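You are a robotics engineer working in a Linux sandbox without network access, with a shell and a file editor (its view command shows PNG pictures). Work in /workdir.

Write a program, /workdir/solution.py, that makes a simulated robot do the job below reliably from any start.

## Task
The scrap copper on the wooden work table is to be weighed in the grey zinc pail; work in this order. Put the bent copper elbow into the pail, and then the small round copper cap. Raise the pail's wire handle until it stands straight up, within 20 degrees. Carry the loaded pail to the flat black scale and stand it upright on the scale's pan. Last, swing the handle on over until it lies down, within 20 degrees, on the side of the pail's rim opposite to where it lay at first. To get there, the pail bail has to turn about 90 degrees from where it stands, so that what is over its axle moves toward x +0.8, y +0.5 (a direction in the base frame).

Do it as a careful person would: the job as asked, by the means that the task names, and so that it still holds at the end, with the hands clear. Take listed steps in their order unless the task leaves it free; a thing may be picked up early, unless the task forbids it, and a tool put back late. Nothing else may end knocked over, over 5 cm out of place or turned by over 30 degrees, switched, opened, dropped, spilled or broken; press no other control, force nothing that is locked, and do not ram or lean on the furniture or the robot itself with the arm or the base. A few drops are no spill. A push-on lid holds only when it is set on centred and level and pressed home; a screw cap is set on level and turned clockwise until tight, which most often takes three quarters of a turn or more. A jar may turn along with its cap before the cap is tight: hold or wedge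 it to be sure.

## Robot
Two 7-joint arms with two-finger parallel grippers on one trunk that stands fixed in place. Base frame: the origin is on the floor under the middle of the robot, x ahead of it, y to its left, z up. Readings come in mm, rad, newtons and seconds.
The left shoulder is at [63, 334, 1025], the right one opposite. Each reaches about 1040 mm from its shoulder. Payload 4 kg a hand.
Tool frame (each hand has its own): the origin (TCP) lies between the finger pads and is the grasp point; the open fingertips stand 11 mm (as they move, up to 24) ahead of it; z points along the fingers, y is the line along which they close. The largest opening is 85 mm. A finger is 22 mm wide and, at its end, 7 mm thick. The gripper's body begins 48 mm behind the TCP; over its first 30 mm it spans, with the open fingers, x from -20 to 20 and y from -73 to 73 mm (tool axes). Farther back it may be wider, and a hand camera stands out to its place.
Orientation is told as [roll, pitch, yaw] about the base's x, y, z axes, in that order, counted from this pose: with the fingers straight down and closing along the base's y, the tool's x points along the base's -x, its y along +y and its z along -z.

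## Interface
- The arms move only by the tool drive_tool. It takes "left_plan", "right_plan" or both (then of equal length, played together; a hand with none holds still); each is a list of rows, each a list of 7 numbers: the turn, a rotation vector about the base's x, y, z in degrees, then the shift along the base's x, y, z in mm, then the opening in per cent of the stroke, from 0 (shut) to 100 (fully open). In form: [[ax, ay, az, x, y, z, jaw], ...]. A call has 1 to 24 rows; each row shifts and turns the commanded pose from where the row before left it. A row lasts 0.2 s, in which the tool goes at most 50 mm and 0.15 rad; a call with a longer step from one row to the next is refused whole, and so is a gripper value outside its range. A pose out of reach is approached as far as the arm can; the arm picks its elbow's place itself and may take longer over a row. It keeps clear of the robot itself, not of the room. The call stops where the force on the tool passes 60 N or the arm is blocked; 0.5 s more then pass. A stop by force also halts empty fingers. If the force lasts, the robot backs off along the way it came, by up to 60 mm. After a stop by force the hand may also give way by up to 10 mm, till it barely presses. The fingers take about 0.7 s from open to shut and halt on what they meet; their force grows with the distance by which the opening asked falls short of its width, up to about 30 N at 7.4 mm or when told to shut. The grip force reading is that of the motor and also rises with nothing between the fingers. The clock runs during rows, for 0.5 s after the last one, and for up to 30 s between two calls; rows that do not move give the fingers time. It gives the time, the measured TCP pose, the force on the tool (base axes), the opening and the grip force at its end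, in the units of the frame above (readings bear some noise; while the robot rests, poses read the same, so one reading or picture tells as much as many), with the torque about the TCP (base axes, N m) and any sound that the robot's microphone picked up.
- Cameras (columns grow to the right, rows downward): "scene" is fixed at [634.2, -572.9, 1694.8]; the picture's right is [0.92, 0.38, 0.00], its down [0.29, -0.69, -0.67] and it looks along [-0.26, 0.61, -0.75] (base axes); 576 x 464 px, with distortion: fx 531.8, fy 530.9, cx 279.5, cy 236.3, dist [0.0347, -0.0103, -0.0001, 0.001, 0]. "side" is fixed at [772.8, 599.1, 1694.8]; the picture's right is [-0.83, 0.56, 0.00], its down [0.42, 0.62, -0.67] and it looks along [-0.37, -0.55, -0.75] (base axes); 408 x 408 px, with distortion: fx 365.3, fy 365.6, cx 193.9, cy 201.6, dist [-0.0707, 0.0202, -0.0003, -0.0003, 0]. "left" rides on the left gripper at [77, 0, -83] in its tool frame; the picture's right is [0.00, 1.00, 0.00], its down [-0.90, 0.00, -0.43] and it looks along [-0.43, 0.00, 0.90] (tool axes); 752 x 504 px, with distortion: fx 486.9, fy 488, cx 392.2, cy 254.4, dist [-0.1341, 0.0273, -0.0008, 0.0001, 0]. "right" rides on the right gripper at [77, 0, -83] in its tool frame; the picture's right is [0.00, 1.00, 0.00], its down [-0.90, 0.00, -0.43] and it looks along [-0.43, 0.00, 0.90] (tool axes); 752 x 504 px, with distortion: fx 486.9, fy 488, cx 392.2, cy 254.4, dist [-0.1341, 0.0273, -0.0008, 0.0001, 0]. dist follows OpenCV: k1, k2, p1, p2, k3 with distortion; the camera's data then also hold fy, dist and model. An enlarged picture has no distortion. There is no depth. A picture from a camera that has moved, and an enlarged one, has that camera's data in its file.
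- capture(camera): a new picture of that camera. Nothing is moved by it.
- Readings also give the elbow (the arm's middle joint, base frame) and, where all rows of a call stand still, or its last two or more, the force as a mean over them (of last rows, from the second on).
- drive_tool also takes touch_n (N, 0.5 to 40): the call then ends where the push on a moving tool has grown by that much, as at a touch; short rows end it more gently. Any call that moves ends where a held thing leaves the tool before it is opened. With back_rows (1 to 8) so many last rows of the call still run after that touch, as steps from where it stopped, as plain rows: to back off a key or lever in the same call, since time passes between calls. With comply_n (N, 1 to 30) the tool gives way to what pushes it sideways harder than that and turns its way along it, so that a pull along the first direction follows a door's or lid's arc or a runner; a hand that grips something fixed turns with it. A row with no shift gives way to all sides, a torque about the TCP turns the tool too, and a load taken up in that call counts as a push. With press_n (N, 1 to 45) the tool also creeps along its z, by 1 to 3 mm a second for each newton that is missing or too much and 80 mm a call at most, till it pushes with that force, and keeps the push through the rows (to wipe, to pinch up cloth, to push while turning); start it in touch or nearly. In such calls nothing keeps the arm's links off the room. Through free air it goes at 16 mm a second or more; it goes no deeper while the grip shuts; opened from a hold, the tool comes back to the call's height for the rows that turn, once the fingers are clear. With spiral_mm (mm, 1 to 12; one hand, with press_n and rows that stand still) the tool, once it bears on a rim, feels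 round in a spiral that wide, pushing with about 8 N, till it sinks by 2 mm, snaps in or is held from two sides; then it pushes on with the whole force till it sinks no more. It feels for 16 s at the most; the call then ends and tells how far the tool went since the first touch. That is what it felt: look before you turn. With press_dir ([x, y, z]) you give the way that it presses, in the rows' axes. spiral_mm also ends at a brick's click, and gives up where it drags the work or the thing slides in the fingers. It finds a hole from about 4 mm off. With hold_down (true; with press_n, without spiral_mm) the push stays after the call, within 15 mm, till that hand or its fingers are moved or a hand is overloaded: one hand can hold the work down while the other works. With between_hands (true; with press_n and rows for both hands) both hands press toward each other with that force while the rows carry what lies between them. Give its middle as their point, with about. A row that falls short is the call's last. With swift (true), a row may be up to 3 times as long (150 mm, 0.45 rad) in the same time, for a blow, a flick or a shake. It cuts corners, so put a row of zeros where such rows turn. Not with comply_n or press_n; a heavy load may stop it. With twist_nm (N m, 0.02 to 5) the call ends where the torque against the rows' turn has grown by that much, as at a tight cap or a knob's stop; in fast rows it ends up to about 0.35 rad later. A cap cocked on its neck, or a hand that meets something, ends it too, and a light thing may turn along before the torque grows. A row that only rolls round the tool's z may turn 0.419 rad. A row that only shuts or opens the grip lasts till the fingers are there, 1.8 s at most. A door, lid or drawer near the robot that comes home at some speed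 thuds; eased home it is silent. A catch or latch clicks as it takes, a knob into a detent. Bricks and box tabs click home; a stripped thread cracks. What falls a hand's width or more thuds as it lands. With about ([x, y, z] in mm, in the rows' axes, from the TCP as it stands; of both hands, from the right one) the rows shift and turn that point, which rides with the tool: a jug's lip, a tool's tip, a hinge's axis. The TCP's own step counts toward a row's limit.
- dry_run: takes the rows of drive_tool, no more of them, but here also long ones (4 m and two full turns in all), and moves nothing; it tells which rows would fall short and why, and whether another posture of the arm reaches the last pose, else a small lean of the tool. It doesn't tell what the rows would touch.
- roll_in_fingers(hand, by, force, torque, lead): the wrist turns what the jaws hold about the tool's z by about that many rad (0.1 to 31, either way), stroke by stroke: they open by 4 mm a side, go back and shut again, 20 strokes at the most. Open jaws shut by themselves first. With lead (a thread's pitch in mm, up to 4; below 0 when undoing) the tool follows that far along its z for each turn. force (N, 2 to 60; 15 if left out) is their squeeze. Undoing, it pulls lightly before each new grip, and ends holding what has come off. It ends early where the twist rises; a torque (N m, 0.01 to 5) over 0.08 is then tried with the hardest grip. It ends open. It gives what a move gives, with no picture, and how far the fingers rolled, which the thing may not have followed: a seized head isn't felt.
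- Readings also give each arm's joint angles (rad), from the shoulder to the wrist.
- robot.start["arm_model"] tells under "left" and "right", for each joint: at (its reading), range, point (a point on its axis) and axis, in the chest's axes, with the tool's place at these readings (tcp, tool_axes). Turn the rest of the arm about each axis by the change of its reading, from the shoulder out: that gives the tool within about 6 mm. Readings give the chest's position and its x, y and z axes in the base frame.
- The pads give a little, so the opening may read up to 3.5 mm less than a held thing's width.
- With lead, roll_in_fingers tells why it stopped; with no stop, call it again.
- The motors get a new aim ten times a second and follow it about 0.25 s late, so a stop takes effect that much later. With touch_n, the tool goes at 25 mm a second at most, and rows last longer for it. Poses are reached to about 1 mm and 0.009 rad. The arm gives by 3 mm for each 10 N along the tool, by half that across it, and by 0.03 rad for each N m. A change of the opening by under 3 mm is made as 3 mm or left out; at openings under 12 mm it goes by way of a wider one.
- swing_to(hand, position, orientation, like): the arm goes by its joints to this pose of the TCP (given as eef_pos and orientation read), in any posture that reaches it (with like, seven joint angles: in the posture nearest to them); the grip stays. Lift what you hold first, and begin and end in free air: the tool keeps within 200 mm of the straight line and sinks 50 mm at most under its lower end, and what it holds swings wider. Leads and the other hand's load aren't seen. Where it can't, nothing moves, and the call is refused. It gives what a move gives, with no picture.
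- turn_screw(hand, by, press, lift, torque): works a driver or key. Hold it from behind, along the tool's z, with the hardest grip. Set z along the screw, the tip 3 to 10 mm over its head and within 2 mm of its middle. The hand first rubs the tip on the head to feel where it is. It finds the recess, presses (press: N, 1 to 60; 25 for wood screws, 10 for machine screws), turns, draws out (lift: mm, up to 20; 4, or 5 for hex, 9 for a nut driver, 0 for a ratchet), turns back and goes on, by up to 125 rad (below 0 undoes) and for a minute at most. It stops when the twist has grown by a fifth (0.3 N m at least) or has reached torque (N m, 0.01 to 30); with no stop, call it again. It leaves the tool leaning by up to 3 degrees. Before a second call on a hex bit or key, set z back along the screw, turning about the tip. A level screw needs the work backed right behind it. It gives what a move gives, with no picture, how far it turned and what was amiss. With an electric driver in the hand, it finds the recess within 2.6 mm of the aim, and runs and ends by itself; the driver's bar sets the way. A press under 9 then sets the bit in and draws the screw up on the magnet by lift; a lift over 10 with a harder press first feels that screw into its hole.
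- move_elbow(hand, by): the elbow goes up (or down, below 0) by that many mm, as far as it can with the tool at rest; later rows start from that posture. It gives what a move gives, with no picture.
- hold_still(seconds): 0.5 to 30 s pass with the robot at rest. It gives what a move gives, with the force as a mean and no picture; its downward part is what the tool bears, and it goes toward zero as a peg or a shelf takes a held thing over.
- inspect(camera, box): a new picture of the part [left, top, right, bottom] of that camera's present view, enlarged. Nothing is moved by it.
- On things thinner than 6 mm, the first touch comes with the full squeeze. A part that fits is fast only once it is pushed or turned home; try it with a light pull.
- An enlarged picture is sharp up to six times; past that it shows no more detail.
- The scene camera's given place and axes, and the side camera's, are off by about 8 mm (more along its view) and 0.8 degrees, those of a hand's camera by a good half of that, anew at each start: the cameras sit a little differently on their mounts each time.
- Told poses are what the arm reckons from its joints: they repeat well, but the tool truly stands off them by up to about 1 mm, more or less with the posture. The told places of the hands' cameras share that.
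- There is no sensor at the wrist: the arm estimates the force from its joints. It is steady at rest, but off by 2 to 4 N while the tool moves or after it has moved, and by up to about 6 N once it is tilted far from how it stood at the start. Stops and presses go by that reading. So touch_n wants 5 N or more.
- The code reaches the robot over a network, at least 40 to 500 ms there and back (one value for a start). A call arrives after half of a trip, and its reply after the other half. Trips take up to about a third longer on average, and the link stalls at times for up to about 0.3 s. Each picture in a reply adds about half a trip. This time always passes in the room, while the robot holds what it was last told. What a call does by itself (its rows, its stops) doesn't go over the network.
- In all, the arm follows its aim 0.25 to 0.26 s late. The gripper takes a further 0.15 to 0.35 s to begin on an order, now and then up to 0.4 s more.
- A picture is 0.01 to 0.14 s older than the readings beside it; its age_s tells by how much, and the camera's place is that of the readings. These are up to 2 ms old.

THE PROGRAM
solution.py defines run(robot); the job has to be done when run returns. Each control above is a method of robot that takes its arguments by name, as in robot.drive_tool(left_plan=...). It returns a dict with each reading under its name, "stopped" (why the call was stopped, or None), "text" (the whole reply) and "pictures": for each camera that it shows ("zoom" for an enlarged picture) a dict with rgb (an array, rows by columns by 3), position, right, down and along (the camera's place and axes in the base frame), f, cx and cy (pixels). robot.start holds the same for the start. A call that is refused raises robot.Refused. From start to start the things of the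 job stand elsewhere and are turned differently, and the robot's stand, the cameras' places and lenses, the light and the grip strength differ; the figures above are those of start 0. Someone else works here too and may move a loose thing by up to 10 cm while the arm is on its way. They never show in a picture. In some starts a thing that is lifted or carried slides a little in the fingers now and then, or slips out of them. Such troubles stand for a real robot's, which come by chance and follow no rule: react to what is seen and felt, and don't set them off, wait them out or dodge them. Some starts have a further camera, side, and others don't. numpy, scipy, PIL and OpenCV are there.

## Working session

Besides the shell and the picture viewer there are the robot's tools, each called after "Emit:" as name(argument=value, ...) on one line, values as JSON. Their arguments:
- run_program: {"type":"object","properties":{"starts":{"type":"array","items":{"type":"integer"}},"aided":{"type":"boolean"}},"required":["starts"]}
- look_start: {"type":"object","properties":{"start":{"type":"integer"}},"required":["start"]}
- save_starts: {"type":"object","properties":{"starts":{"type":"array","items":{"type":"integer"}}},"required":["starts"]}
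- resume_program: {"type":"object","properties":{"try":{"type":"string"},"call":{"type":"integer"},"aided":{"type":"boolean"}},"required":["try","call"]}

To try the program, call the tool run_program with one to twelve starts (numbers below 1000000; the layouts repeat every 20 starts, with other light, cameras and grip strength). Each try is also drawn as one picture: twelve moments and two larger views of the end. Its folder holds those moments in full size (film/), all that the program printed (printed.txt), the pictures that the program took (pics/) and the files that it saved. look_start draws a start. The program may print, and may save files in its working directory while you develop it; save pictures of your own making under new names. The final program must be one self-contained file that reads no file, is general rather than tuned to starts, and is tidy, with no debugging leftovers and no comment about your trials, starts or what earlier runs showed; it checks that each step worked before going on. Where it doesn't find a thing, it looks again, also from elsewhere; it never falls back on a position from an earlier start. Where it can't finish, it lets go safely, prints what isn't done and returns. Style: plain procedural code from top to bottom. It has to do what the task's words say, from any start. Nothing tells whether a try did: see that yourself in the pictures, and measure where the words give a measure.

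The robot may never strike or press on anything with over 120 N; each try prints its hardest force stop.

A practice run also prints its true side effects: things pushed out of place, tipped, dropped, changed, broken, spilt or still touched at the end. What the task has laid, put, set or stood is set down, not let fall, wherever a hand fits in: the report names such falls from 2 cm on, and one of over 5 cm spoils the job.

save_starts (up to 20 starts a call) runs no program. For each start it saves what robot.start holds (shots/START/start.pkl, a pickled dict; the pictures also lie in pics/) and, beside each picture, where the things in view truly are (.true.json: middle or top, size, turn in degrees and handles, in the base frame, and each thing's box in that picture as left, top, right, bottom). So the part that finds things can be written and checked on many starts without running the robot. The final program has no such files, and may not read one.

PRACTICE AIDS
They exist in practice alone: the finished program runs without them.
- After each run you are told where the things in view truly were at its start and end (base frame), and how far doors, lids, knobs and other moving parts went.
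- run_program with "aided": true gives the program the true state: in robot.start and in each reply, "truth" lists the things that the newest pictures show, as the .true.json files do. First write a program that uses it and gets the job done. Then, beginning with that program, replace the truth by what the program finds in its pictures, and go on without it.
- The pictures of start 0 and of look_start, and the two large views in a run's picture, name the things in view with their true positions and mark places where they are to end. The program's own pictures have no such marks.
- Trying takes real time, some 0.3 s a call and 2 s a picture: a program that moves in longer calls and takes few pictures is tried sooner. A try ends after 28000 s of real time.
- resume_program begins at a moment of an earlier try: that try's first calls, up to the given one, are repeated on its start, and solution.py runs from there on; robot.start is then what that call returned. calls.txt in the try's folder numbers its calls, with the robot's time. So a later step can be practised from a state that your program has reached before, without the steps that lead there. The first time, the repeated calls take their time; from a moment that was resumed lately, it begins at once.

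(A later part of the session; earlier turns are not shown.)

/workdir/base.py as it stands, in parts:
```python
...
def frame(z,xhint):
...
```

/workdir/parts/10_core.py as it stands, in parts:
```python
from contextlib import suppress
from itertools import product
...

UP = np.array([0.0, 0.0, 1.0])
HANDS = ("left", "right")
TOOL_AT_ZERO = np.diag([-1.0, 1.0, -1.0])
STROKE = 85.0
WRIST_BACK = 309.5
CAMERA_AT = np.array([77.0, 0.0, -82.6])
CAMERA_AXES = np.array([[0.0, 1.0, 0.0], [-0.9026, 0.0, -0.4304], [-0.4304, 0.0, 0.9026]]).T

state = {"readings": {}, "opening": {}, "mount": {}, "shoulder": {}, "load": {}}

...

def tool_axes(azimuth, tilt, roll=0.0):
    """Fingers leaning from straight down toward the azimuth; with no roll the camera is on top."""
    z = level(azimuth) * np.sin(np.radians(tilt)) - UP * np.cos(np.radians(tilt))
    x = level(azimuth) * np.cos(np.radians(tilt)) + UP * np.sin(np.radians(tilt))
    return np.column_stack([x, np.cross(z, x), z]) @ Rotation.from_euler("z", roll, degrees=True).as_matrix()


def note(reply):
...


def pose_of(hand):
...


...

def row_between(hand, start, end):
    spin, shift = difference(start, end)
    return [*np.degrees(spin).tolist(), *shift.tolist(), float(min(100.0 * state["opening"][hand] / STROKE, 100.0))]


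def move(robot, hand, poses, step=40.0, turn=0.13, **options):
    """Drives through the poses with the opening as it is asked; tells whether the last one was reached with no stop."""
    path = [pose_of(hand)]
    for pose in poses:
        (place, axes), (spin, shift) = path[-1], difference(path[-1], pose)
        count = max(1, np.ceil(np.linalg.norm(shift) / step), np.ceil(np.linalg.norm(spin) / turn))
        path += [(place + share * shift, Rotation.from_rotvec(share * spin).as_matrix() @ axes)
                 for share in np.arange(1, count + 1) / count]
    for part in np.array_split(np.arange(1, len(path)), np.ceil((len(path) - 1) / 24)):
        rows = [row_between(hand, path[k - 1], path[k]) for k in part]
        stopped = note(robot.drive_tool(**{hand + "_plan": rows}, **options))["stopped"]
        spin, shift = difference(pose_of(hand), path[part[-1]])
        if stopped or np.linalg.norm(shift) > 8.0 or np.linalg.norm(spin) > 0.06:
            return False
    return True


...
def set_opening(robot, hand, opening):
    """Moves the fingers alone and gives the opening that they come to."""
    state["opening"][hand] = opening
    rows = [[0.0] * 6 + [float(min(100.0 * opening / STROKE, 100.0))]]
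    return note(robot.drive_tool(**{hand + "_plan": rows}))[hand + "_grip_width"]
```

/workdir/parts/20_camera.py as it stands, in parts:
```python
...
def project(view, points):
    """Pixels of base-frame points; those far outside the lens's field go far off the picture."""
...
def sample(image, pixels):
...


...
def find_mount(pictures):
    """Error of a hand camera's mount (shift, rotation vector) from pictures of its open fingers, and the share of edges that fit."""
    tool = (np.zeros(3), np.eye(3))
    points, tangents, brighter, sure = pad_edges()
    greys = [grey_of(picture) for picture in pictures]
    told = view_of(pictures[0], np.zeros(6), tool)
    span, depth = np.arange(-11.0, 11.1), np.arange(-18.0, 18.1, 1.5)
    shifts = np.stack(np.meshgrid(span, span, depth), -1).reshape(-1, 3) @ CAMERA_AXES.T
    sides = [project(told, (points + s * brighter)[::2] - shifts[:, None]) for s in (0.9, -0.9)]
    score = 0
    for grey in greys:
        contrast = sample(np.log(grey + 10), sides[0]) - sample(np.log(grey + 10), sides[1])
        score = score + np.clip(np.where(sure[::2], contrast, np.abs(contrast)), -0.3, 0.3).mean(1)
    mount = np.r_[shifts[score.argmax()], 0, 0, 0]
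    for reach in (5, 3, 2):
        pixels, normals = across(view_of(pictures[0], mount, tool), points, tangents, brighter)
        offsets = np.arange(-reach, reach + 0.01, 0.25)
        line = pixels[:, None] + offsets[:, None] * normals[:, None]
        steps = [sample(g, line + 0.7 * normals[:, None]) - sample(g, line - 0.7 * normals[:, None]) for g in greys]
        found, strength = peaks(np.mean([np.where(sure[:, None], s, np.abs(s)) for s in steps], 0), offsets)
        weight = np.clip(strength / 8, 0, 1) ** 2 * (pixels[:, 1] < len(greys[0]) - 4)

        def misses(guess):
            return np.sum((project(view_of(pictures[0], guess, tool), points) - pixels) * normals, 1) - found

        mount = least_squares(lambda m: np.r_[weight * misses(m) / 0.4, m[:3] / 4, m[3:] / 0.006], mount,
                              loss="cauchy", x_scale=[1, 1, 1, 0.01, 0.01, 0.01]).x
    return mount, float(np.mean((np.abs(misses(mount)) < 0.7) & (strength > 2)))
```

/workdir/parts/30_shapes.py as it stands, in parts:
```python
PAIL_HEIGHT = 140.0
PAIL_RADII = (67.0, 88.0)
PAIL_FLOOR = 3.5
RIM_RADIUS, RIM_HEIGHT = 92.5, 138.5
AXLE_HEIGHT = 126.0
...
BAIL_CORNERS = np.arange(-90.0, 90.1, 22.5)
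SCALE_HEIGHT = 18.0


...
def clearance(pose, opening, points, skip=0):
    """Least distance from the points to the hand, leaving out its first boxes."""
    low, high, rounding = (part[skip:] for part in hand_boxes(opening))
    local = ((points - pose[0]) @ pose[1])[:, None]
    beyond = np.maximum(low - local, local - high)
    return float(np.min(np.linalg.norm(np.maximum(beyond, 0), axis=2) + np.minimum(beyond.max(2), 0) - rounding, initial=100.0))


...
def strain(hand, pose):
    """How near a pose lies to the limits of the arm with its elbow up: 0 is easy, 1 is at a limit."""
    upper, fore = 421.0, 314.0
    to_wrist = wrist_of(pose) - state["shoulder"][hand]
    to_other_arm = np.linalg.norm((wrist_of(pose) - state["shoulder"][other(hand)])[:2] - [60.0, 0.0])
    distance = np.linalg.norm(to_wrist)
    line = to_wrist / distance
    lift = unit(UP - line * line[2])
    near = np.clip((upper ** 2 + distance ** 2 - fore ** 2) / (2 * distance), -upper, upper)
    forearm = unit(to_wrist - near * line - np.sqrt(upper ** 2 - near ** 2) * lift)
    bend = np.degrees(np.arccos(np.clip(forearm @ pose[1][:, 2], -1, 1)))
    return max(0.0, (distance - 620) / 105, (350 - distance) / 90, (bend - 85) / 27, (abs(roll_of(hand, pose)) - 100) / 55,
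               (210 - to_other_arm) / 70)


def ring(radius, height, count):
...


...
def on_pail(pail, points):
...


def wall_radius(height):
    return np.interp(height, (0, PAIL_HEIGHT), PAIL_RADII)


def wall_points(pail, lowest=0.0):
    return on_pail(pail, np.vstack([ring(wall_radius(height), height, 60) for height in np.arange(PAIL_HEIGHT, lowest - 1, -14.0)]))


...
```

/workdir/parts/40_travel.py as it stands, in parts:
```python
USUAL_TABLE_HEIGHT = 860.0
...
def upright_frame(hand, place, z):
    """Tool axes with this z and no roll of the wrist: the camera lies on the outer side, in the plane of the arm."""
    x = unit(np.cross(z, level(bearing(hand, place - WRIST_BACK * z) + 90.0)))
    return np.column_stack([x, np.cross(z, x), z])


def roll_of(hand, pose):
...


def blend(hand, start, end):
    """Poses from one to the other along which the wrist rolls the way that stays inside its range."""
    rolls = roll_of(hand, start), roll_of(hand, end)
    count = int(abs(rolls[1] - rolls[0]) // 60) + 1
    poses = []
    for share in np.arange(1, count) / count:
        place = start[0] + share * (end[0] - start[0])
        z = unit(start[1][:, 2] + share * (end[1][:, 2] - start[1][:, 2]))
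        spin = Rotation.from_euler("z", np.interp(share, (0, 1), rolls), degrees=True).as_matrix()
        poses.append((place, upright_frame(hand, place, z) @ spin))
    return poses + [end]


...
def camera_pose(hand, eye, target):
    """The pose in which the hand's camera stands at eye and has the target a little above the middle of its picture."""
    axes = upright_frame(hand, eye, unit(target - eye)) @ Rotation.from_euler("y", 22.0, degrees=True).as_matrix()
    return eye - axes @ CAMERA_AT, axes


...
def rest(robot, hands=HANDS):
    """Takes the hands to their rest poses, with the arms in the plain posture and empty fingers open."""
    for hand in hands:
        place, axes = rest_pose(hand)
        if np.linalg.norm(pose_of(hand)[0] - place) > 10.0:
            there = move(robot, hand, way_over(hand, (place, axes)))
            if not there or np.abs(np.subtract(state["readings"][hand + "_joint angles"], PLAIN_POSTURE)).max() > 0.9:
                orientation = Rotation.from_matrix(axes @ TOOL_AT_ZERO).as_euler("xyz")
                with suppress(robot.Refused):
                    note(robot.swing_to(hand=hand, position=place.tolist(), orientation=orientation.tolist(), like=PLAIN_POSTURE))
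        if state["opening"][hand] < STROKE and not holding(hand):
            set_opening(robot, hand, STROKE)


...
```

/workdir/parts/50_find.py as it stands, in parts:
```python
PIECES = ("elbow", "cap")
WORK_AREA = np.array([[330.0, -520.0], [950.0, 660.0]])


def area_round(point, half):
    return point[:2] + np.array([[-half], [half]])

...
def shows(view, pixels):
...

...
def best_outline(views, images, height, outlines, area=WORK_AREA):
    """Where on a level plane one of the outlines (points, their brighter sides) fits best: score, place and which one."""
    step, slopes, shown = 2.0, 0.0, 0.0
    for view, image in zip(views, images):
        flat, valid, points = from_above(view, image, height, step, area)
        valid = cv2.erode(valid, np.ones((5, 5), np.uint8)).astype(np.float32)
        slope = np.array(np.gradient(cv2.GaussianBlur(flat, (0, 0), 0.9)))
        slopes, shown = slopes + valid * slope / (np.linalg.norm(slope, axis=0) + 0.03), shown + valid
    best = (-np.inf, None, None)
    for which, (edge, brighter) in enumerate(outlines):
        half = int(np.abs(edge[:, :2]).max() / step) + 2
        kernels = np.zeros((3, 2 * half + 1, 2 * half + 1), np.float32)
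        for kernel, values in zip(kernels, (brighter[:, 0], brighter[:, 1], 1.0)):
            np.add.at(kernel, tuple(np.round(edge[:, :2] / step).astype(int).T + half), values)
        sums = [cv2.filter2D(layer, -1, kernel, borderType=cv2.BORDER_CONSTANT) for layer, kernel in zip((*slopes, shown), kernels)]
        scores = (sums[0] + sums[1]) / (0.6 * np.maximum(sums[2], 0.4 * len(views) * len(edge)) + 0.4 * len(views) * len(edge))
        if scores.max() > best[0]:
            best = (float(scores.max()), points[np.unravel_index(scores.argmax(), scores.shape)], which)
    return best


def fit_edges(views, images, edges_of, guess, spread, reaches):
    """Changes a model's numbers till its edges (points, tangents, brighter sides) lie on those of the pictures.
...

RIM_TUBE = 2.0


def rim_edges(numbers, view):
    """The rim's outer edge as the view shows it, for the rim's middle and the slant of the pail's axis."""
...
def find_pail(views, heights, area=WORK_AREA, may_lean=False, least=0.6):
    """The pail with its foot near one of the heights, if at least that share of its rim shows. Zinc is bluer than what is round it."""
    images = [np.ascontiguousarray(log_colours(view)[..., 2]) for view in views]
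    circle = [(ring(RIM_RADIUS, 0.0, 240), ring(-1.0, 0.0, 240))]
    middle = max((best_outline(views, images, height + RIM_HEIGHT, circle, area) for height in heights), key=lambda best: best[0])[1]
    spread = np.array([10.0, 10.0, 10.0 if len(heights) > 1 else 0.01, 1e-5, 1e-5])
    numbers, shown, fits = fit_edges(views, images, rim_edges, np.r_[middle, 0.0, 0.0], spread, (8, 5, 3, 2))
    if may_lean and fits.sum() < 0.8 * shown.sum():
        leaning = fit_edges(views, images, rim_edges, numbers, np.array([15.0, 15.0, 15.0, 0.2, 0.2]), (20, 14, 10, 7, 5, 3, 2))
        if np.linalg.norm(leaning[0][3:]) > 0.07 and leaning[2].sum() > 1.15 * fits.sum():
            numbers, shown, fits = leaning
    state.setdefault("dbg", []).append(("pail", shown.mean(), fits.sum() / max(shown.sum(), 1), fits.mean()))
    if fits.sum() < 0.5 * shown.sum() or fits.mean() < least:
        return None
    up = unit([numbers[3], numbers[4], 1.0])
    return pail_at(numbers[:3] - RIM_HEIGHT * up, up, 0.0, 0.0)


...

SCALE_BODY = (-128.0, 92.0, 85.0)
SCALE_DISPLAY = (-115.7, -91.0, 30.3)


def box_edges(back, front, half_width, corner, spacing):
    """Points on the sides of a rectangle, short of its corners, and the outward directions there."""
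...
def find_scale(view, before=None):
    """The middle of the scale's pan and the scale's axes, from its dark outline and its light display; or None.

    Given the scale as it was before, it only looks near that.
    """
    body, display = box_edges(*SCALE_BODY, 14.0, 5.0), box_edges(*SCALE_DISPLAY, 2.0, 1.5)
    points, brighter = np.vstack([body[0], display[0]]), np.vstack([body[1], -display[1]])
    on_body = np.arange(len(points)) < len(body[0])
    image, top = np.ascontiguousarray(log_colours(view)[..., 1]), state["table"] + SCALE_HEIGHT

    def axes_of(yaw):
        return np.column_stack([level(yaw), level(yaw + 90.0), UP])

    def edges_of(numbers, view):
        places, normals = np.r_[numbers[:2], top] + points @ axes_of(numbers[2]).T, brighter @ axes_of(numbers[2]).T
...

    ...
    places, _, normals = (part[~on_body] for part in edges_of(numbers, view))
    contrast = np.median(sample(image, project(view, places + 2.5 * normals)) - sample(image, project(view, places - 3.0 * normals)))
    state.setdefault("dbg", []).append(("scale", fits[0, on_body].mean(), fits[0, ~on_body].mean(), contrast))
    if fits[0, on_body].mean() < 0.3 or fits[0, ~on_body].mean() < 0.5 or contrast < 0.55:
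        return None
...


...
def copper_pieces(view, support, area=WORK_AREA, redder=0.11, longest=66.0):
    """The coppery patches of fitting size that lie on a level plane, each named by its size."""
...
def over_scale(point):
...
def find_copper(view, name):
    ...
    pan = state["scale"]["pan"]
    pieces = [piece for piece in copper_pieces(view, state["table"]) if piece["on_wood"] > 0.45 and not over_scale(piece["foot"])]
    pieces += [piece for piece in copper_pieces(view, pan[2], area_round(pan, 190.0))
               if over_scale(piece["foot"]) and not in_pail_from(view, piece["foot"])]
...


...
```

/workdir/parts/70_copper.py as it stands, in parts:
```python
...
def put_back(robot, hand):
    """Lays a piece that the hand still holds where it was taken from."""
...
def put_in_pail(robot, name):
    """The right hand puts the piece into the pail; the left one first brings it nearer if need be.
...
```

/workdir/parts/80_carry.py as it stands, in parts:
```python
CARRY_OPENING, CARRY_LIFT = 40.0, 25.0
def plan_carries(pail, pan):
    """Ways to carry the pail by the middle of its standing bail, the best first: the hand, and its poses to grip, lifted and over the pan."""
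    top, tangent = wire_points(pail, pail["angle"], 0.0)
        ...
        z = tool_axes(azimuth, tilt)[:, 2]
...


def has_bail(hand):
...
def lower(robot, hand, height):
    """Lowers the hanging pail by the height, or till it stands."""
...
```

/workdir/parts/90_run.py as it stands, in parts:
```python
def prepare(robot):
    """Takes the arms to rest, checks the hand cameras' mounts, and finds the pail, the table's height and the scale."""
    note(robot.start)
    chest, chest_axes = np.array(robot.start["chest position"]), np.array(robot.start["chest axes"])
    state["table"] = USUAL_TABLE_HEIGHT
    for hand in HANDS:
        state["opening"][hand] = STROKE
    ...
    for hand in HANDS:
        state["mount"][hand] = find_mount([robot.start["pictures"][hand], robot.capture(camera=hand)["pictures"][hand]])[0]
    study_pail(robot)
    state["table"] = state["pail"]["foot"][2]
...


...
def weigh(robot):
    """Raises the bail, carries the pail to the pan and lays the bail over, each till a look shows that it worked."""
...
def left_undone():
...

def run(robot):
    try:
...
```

```bash
cd /workdir && python - <<'EOF'
import re
def sub(f,a,b):
    f='parts/'+f; s=open(f).read(); assert s.count(a)==1,(f,a,s.count(a)); open(f,'w').write(s.replace(a,b))
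def head(f,title):
    f='parts/'+f; s=open(f).read().lstrip('\n'); open(f,'w').write('\n\n# '+title+'\n\n'+s)
s=open('parts/50_find.py').read(); s,n=re.subn(r' *state\.setdefault\("dbg".*\n','',s); assert n==4; open('parts/50_find.py','w').write(s)
sub('10_core.py','from contextlib import suppress','''"""Weighs the scrap copper: elbow and cap into the pail, handle up, pail onto the scale, handle over.

Everything is found with the hands' cameras. Lengths are in mm and angles in degrees, in the base frame.
A pose is a pair: the TCP's place and a matrix with the tool's axes as its columns. The bail is the pail's wire handle.
"""

from contextlib import suppress''')
sub('10_core.py','''UP = np.array([0.0, 0.0, 1.0])''','''
# Poses and plain moves

UP = np.array([0.0, 0.0, 1.0])''')
sub('10_core.py','state = {"readings": {}, "opening": {}, "mount": {}, "shoulder": {}, "load": {}}','state = {}')
sub('10_core.py','''def tool_axes(azimuth, tilt, roll=0.0):
    """Fingers leaning from straight down toward the azimuth; with no roll the camera is on top."""''','''def turn_about(axis, angle):
    return Rotation.from_euler(axis, angle, degrees=True).as_matrix()


def tool_axes(azimuth, tilt):
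    """Fingers leaning from straight down toward the azimuth, with the camera on top."""''')
sub('10_core.py','''np.cross(z, x), z]) @ Rotation.from_euler("z", roll, degrees=True).as_matrix()''','np.cross(z, x), z])')
sub('10_core.py','''def move(robot, hand, poses, step=40.0, turn=0.13, **options):''','''def move(robot, hand, poses, step=40.0, **options):''')
sub('10_core.py','np.ceil(np.linalg.norm(spin) / turn))','np.ceil(np.linalg.norm(spin) / ROW_TURN))')
sub('10_core.py','WRIST_BACK = 309.5\n','ROW_TURN = 0.13\nWRIST_BACK = 309.5\n')
sub('10_core.py','''    rows = [[0.0] * 6 + [float(min(100.0 * opening / STROKE, 100.0))]]
''','''    rows = [row_between(hand, pose_of(hand), pose_of(hand))]
''')
head('20_camera.py',"The hands' cameras")
sub('20_camera.py','''    """Error of a hand camera's mount (shift, rotation vector) from pictures of its open fingers, and the share of edges that fit."""''',
'''    """Error of a camera's mount (shift, rotation vector) from pictures of the open fingers, and the share of edges that fit."""''')
open('parts/20_camera.py','a').write('''

def calibrate(robot, hand):
    """Finds the error of the camera's mount. If the fingers show badly, it rolls them before other backgrounds."""
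    (place, axes), pictures = pose_of(hand), [robot.start["pictures"][hand]]
    for roll in (50.0, -50.0, 0.0):
        pictures.append(robot.capture(camera=hand)["pictures"][hand])
        state["mount"][hand], share = find_mount(pictures)
        if share > 0.55:
            break
        move(robot, hand, [(place, axes @ turn_about("z", roll))])
    move(robot, hand, [(place, axes)])
''')
head('30_shapes.py','Shapes of the hand, the arm and the pail')
sub('30_shapes.py','''    return on_pail(pail, np.vstack([ring(wall_radius(height), height, 60) for height in np.arange(PAIL_HEIGHT, lowest - 1, -14.0)]))''',
'''    heights = np.arange(PAIL_HEIGHT, lowest - 1, -14.0)
    return on_pail(pail, np.vstack([ring(np.interp(height, (0, PAIL_HEIGHT), PAIL_RADII), height, 60) for height in heights]))''')
sub('30_shapes.py','''def wall_radius(height):
    return np.interp(height, (0, PAIL_HEIGHT), PAIL_RADII)


''','')
sub('30_shapes.py','''    return float(np.min(np.linalg.norm(np.maximum(beyond, 0), axis=2) + np.minimum(beyond.max(2), 0) - rounding, initial=100.0))''',
'''    distances = np.linalg.norm(np.maximum(beyond, 0), axis=2) + np.minimum(beyond.max(2), 0) - rounding
    return float(np.min(distances, initial=100.0))''')
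sub('30_shapes.py','''    return max(0.0, (distance - 620) / 105, (350 - distance) / 90, (bend - 85) / 27, (abs(roll_of(hand, pose)) - 100) / 55,
               (210 - to_other_arm) / 70)''','''    return max(0.0, (distance - 620) / 105, (350 - distance) / 90, (bend - 85) / 27,
               (abs(roll_of(hand, pose)) - 100) / 55, (210 - to_other_arm) / 70)''')
head('40_travel.py','Travel over the table')
sub('40_travel.py','''        spin = Rotation.from_euler("z", np.interp(share, (0, 1), rolls), degrees=True).as_matrix()
        poses.append((place, upright_frame(hand, place, z) @ spin))''','''        poses.append((place, upright_frame(hand, place, z) @ turn_about("z", np.interp(share, (0, 1), rolls))))''')
sub('40_travel.py','Rotation.from_euler("y", 22.0, degrees=True).as_matrix()','turn_about("y", 22.0)')
sub('40_travel.py','''                orientation = Rotation.from_matrix(axes @ TOOL_AT_ZERO).as_euler("xyz")
''','''                orientation = Rotation.from_matrix(axes @ TOOL_AT_ZERO).as_euler("xyz").tolist()
''')
sub('40_travel.py','orientation=orientation.tolist()','orientation=orientation')
head('50_find.py','Finding things in pictures')
sub('50_find.py','''        sums = [cv2.filter2D(layer, -1, kernel, borderType=cv2.BORDER_CONSTANT) for layer, kernel in zip((*slopes, shown), kernels)]
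        scores = (sums[0] + sums[1]) / (0.6 * np.maximum(sums[2], 0.4 * len(views) * len(edge)) + 0.4 * len(views) * len(edge))
''','''        along_x, along_y, seen = (cv2.filter2D(layer, -1, kernel, borderType=cv2.BORDER_CONSTANT)
                                  for layer, kernel in zip((*slopes, shown), kernels))
        fewest = 0.4 * len(views) * len(edge)
        scores = (along_x + along_y) / (0.6 * np.maximum(seen, fewest) + fewest)
''')
sub('50_find.py','''    """The pail with its foot near one of the heights, if at least that share of its rim shows. Zinc is bluer than what is round it."""''',
'''    """The pail with its foot near one of the heights, if at least that share of its rim shows. The zinc stands out in blue."""''')
sub('50_find.py','''    middle = max((best_outline(views, images, height + RIM_HEIGHT, circle, area) for height in heights), key=lambda best: best[0])[1]
''','''    outlines = [best_outline(views, images, height + RIM_HEIGHT, circle, area) for height in heights]
    middle = max(outlines, key=lambda outline: outline[0])[1]
''')
sub('50_find.py','''        leaning = fit_edges(views, images, rim_edges, numbers, np.array([15.0, 15.0, 15.0, 0.2, 0.2]), (20, 14, 10, 7, 5, 3, 2))
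''','''        spread = np.array([15.0, 15.0, 15.0, 0.2, 0.2])
        leaning = fit_edges(views, images, rim_edges, numbers, spread, (20, 14, 10, 7, 5, 3, 2))
''')
sub('50_find.py','''    contrast = np.median(sample(image, project(view, places + 2.5 * normals)) - sample(image, project(view, places - 3.0 * normals)))
''','''    inside, outside = (sample(image, project(view, places + offset * normals)) for offset in (2.5, -3.0))
''')
sub('50_find.py','or contrast < 0.55','or np.median(inside - outside) < 0.55')
sub('50_find.py','''    pieces = [piece for piece in copper_pieces(view, state["table"]) if piece["on_wood"] > 0.45 and not over_scale(piece["foot"])]''',
'''    pieces = [piece for piece in copper_pieces(view, state["table"])
              if piece["on_wood"] > 0.45 and not over_scale(piece["foot"])]''')
sub('50_find.py','''RIM_TUBE = 2.0


''','')
sub('30_shapes.py','RIM_RADIUS, RIM_HEIGHT = 92.5, 138.5','RIM_RADIUS, RIM_HEIGHT, RIM_TUBE = 92.5, 138.5, 2.0')
sub('30_shapes.py','SCALE_HEIGHT = 18.0\n','')
sub('50_find.py','''SCALE_BODY = (-128.0, 92.0, 85.0)
SCALE_DISPLAY = (-115.7, -91.0, 30.3)


''','')
sub('50_find.py','''WORK_AREA = np.array([[330.0, -520.0], [950.0, 660.0]])
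''','''WORK_AREA = np.array([[330.0, -520.0], [950.0, 660.0]])
SCALE_HEIGHT = 18.0
SCALE_BODY = (-128.0, 92.0, 85.0)  # near end, far end and half width, from the middle of the pan
SCALE_DISPLAY = (-115.7, -91.0, 30.3)
''')
head('55_search.py','Looking for things')
head('60_bail.py','Swinging the bail')
head('70_copper.py','Putting the copper into the pail')
head('80_carry.py','Carrying the pail')
sub('80_carry.py','''    """Ways to carry the pail by the middle of its standing bail, the best first: the hand, and its poses to grip, lifted and over the pan."""''',
'''    """Ways to carry the pail by its standing bail, the best first: the hand, and its poses gripping, lifted and over the pan."""''')
head('90_run.py','The job')
sub('90_run.py','''    note(robot.start)
    chest, chest_axes = np.array(robot.start["chest position"]), np.array(robot.start["chest axes"])
    state["table"] = USUAL_TABLE_HEIGHT
''','''    state.clear()
    state.update(readings=dict(robot.start), opening={}, mount={}, shoulder={}, load={}, table=USUAL_TABLE_HEIGHT)
    chest, chest_axes = np.array(robot.start["chest position"]), np.array(robot.start["chest axes"])
''')
sub('90_run.py','''        state["mount"][hand] = find_mount([robot.start["pictures"][hand], robot.capture(camera=hand)["pictures"][hand]])[0]
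''','''        calibrate(robot, hand)
''')
s=open('parts/90_run.py').read(); i=s.index('def run(robot)')
open('parts/90_run.py','w').write(s[:i]+'''def let_go(robot):
    """Sets down whatever a hand still holds and takes the hands away."""
    for hand in HANDS:
        put_back(robot, hand)
        if has_bail(hand):
            lower(robot, hand, CARRY_LIFT + SCALE_HEIGHT)
            set_opening(robot, hand, CARRY_OPENING)
    rest(robot)


def run(robot):
    try:
        prepare(robot)
        for name in PIECES:
            put_in_pail(robot, name)
        weigh(robot)
    except (Trouble, robot.Refused) as trouble:
        print("Stopped:", trouble)
    let_go(robot)
    undone = left_undone()
    if undone:
        print("Not done:", "; ".join(undone))
    else:
        print("Done: the copper is in the pail on the scale, and the handle is laid over.")
''')
EOF
sed -i 's/^for _f in \(.*\)$/for _f in \1\nstate.update(readings={},opening={},mount={},shoulder={},load={})/' lib.py
cat parts/*.py > solution.py && python -c "import solution" && awk 'length>130 {print FNR": "length}' solution.py; wc -l solution.py; grep -n "dbg\|truth\|open(" solution.py
python - <<'EOF'
import ast,re
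s=open('/workdir/solution.py').read(); t=ast.parse(s)
names=[n.name for n in t.body if isinstance(n,(ast.FunctionDef,ast.ClassDef))]+[x.id for n in t.body if isinstance(n,ast.Assign) for tg in n.targets for x in ast.walk(tg) if isinstance(x,ast.Name)]
used={n.id for n in ast.walk(t) if isinstance(n,ast.Name) and isinstance(n.ctx,ast.Load)}
print('unused',[n for n in names if n not in used])
import builtins
for f in t.body:
    if isinstance(f,ast.FunctionDef):
        st={n.id for n in ast.walk(f) if isinstance(n,ast.Name) and isinstance(n.ctx,ast.Store)}|{a.arg for n in ast.walk(f) if isinstance(n,ast.arguments) for a in n.args+([n.kwarg] if n.kwarg else [])}
        inner={n.name for n in ast.walk(f) if isinstance(n,ast.FunctionDef)}|{n.name for n in ast.walk(f) if isinstance(n,ast.ExceptHandler)}
        ld={n.id for n in ast.walk(f) if isinstance(n,ast.Name) and isinstance(n.ctx,ast.Load)}
        if st-ld-{'_'}: print(f.name,'unused local',st-ld-{'_'})
        und=ld-st-inner-set(names)-set(dir(builtins))-{'np','cv2','Rotation','product','suppress','least_squares','map_coordinates'}
        if und: print(f.name,'undefined',und)
        if st&set(names): print(f.name,'shadows',st&set(names))
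EOF
```

```text
1225 solution.py
unused ['run']
```

```bash
cd /workdir && python - <<'EOF'
def sub(f,a,b):
    f='parts/'+f; s=open(f).read(); assert s.count(a)==1,(f,a,s.count(a)); open(f,'w').write(s.replace(a,b))
sub('10_core.py','''    rows = [row_between(hand, pose_of(hand), pose_of(hand))]
    return note(robot.drive_tool(**{hand + "_plan": rows}))[hand + "_grip_width"]''','''    return note(robot.drive_tool(**{hand + "_plan": [[0.0] * 6 + [jaw_of(hand)]]}))[hand + "_grip_width"]''')
sub('10_core.py','''def row_between(hand, start, end):''','''def jaw_of(hand):
    """The opening that is asked of the hand, in per cent of the stroke."""
    return float(min(100.0 * state["opening"][hand] / STROKE, 100.0))


def row_between(hand, start, end):''')
sub('10_core.py','*shift.tolist(), float(min(100.0 * state["opening"][hand] / STROKE, 100.0))]','*shift.tolist(), jaw_of(hand)]')
EOF
cat parts/*.py > solution.py && python -c "import solution"
```

```text
(no output)
```

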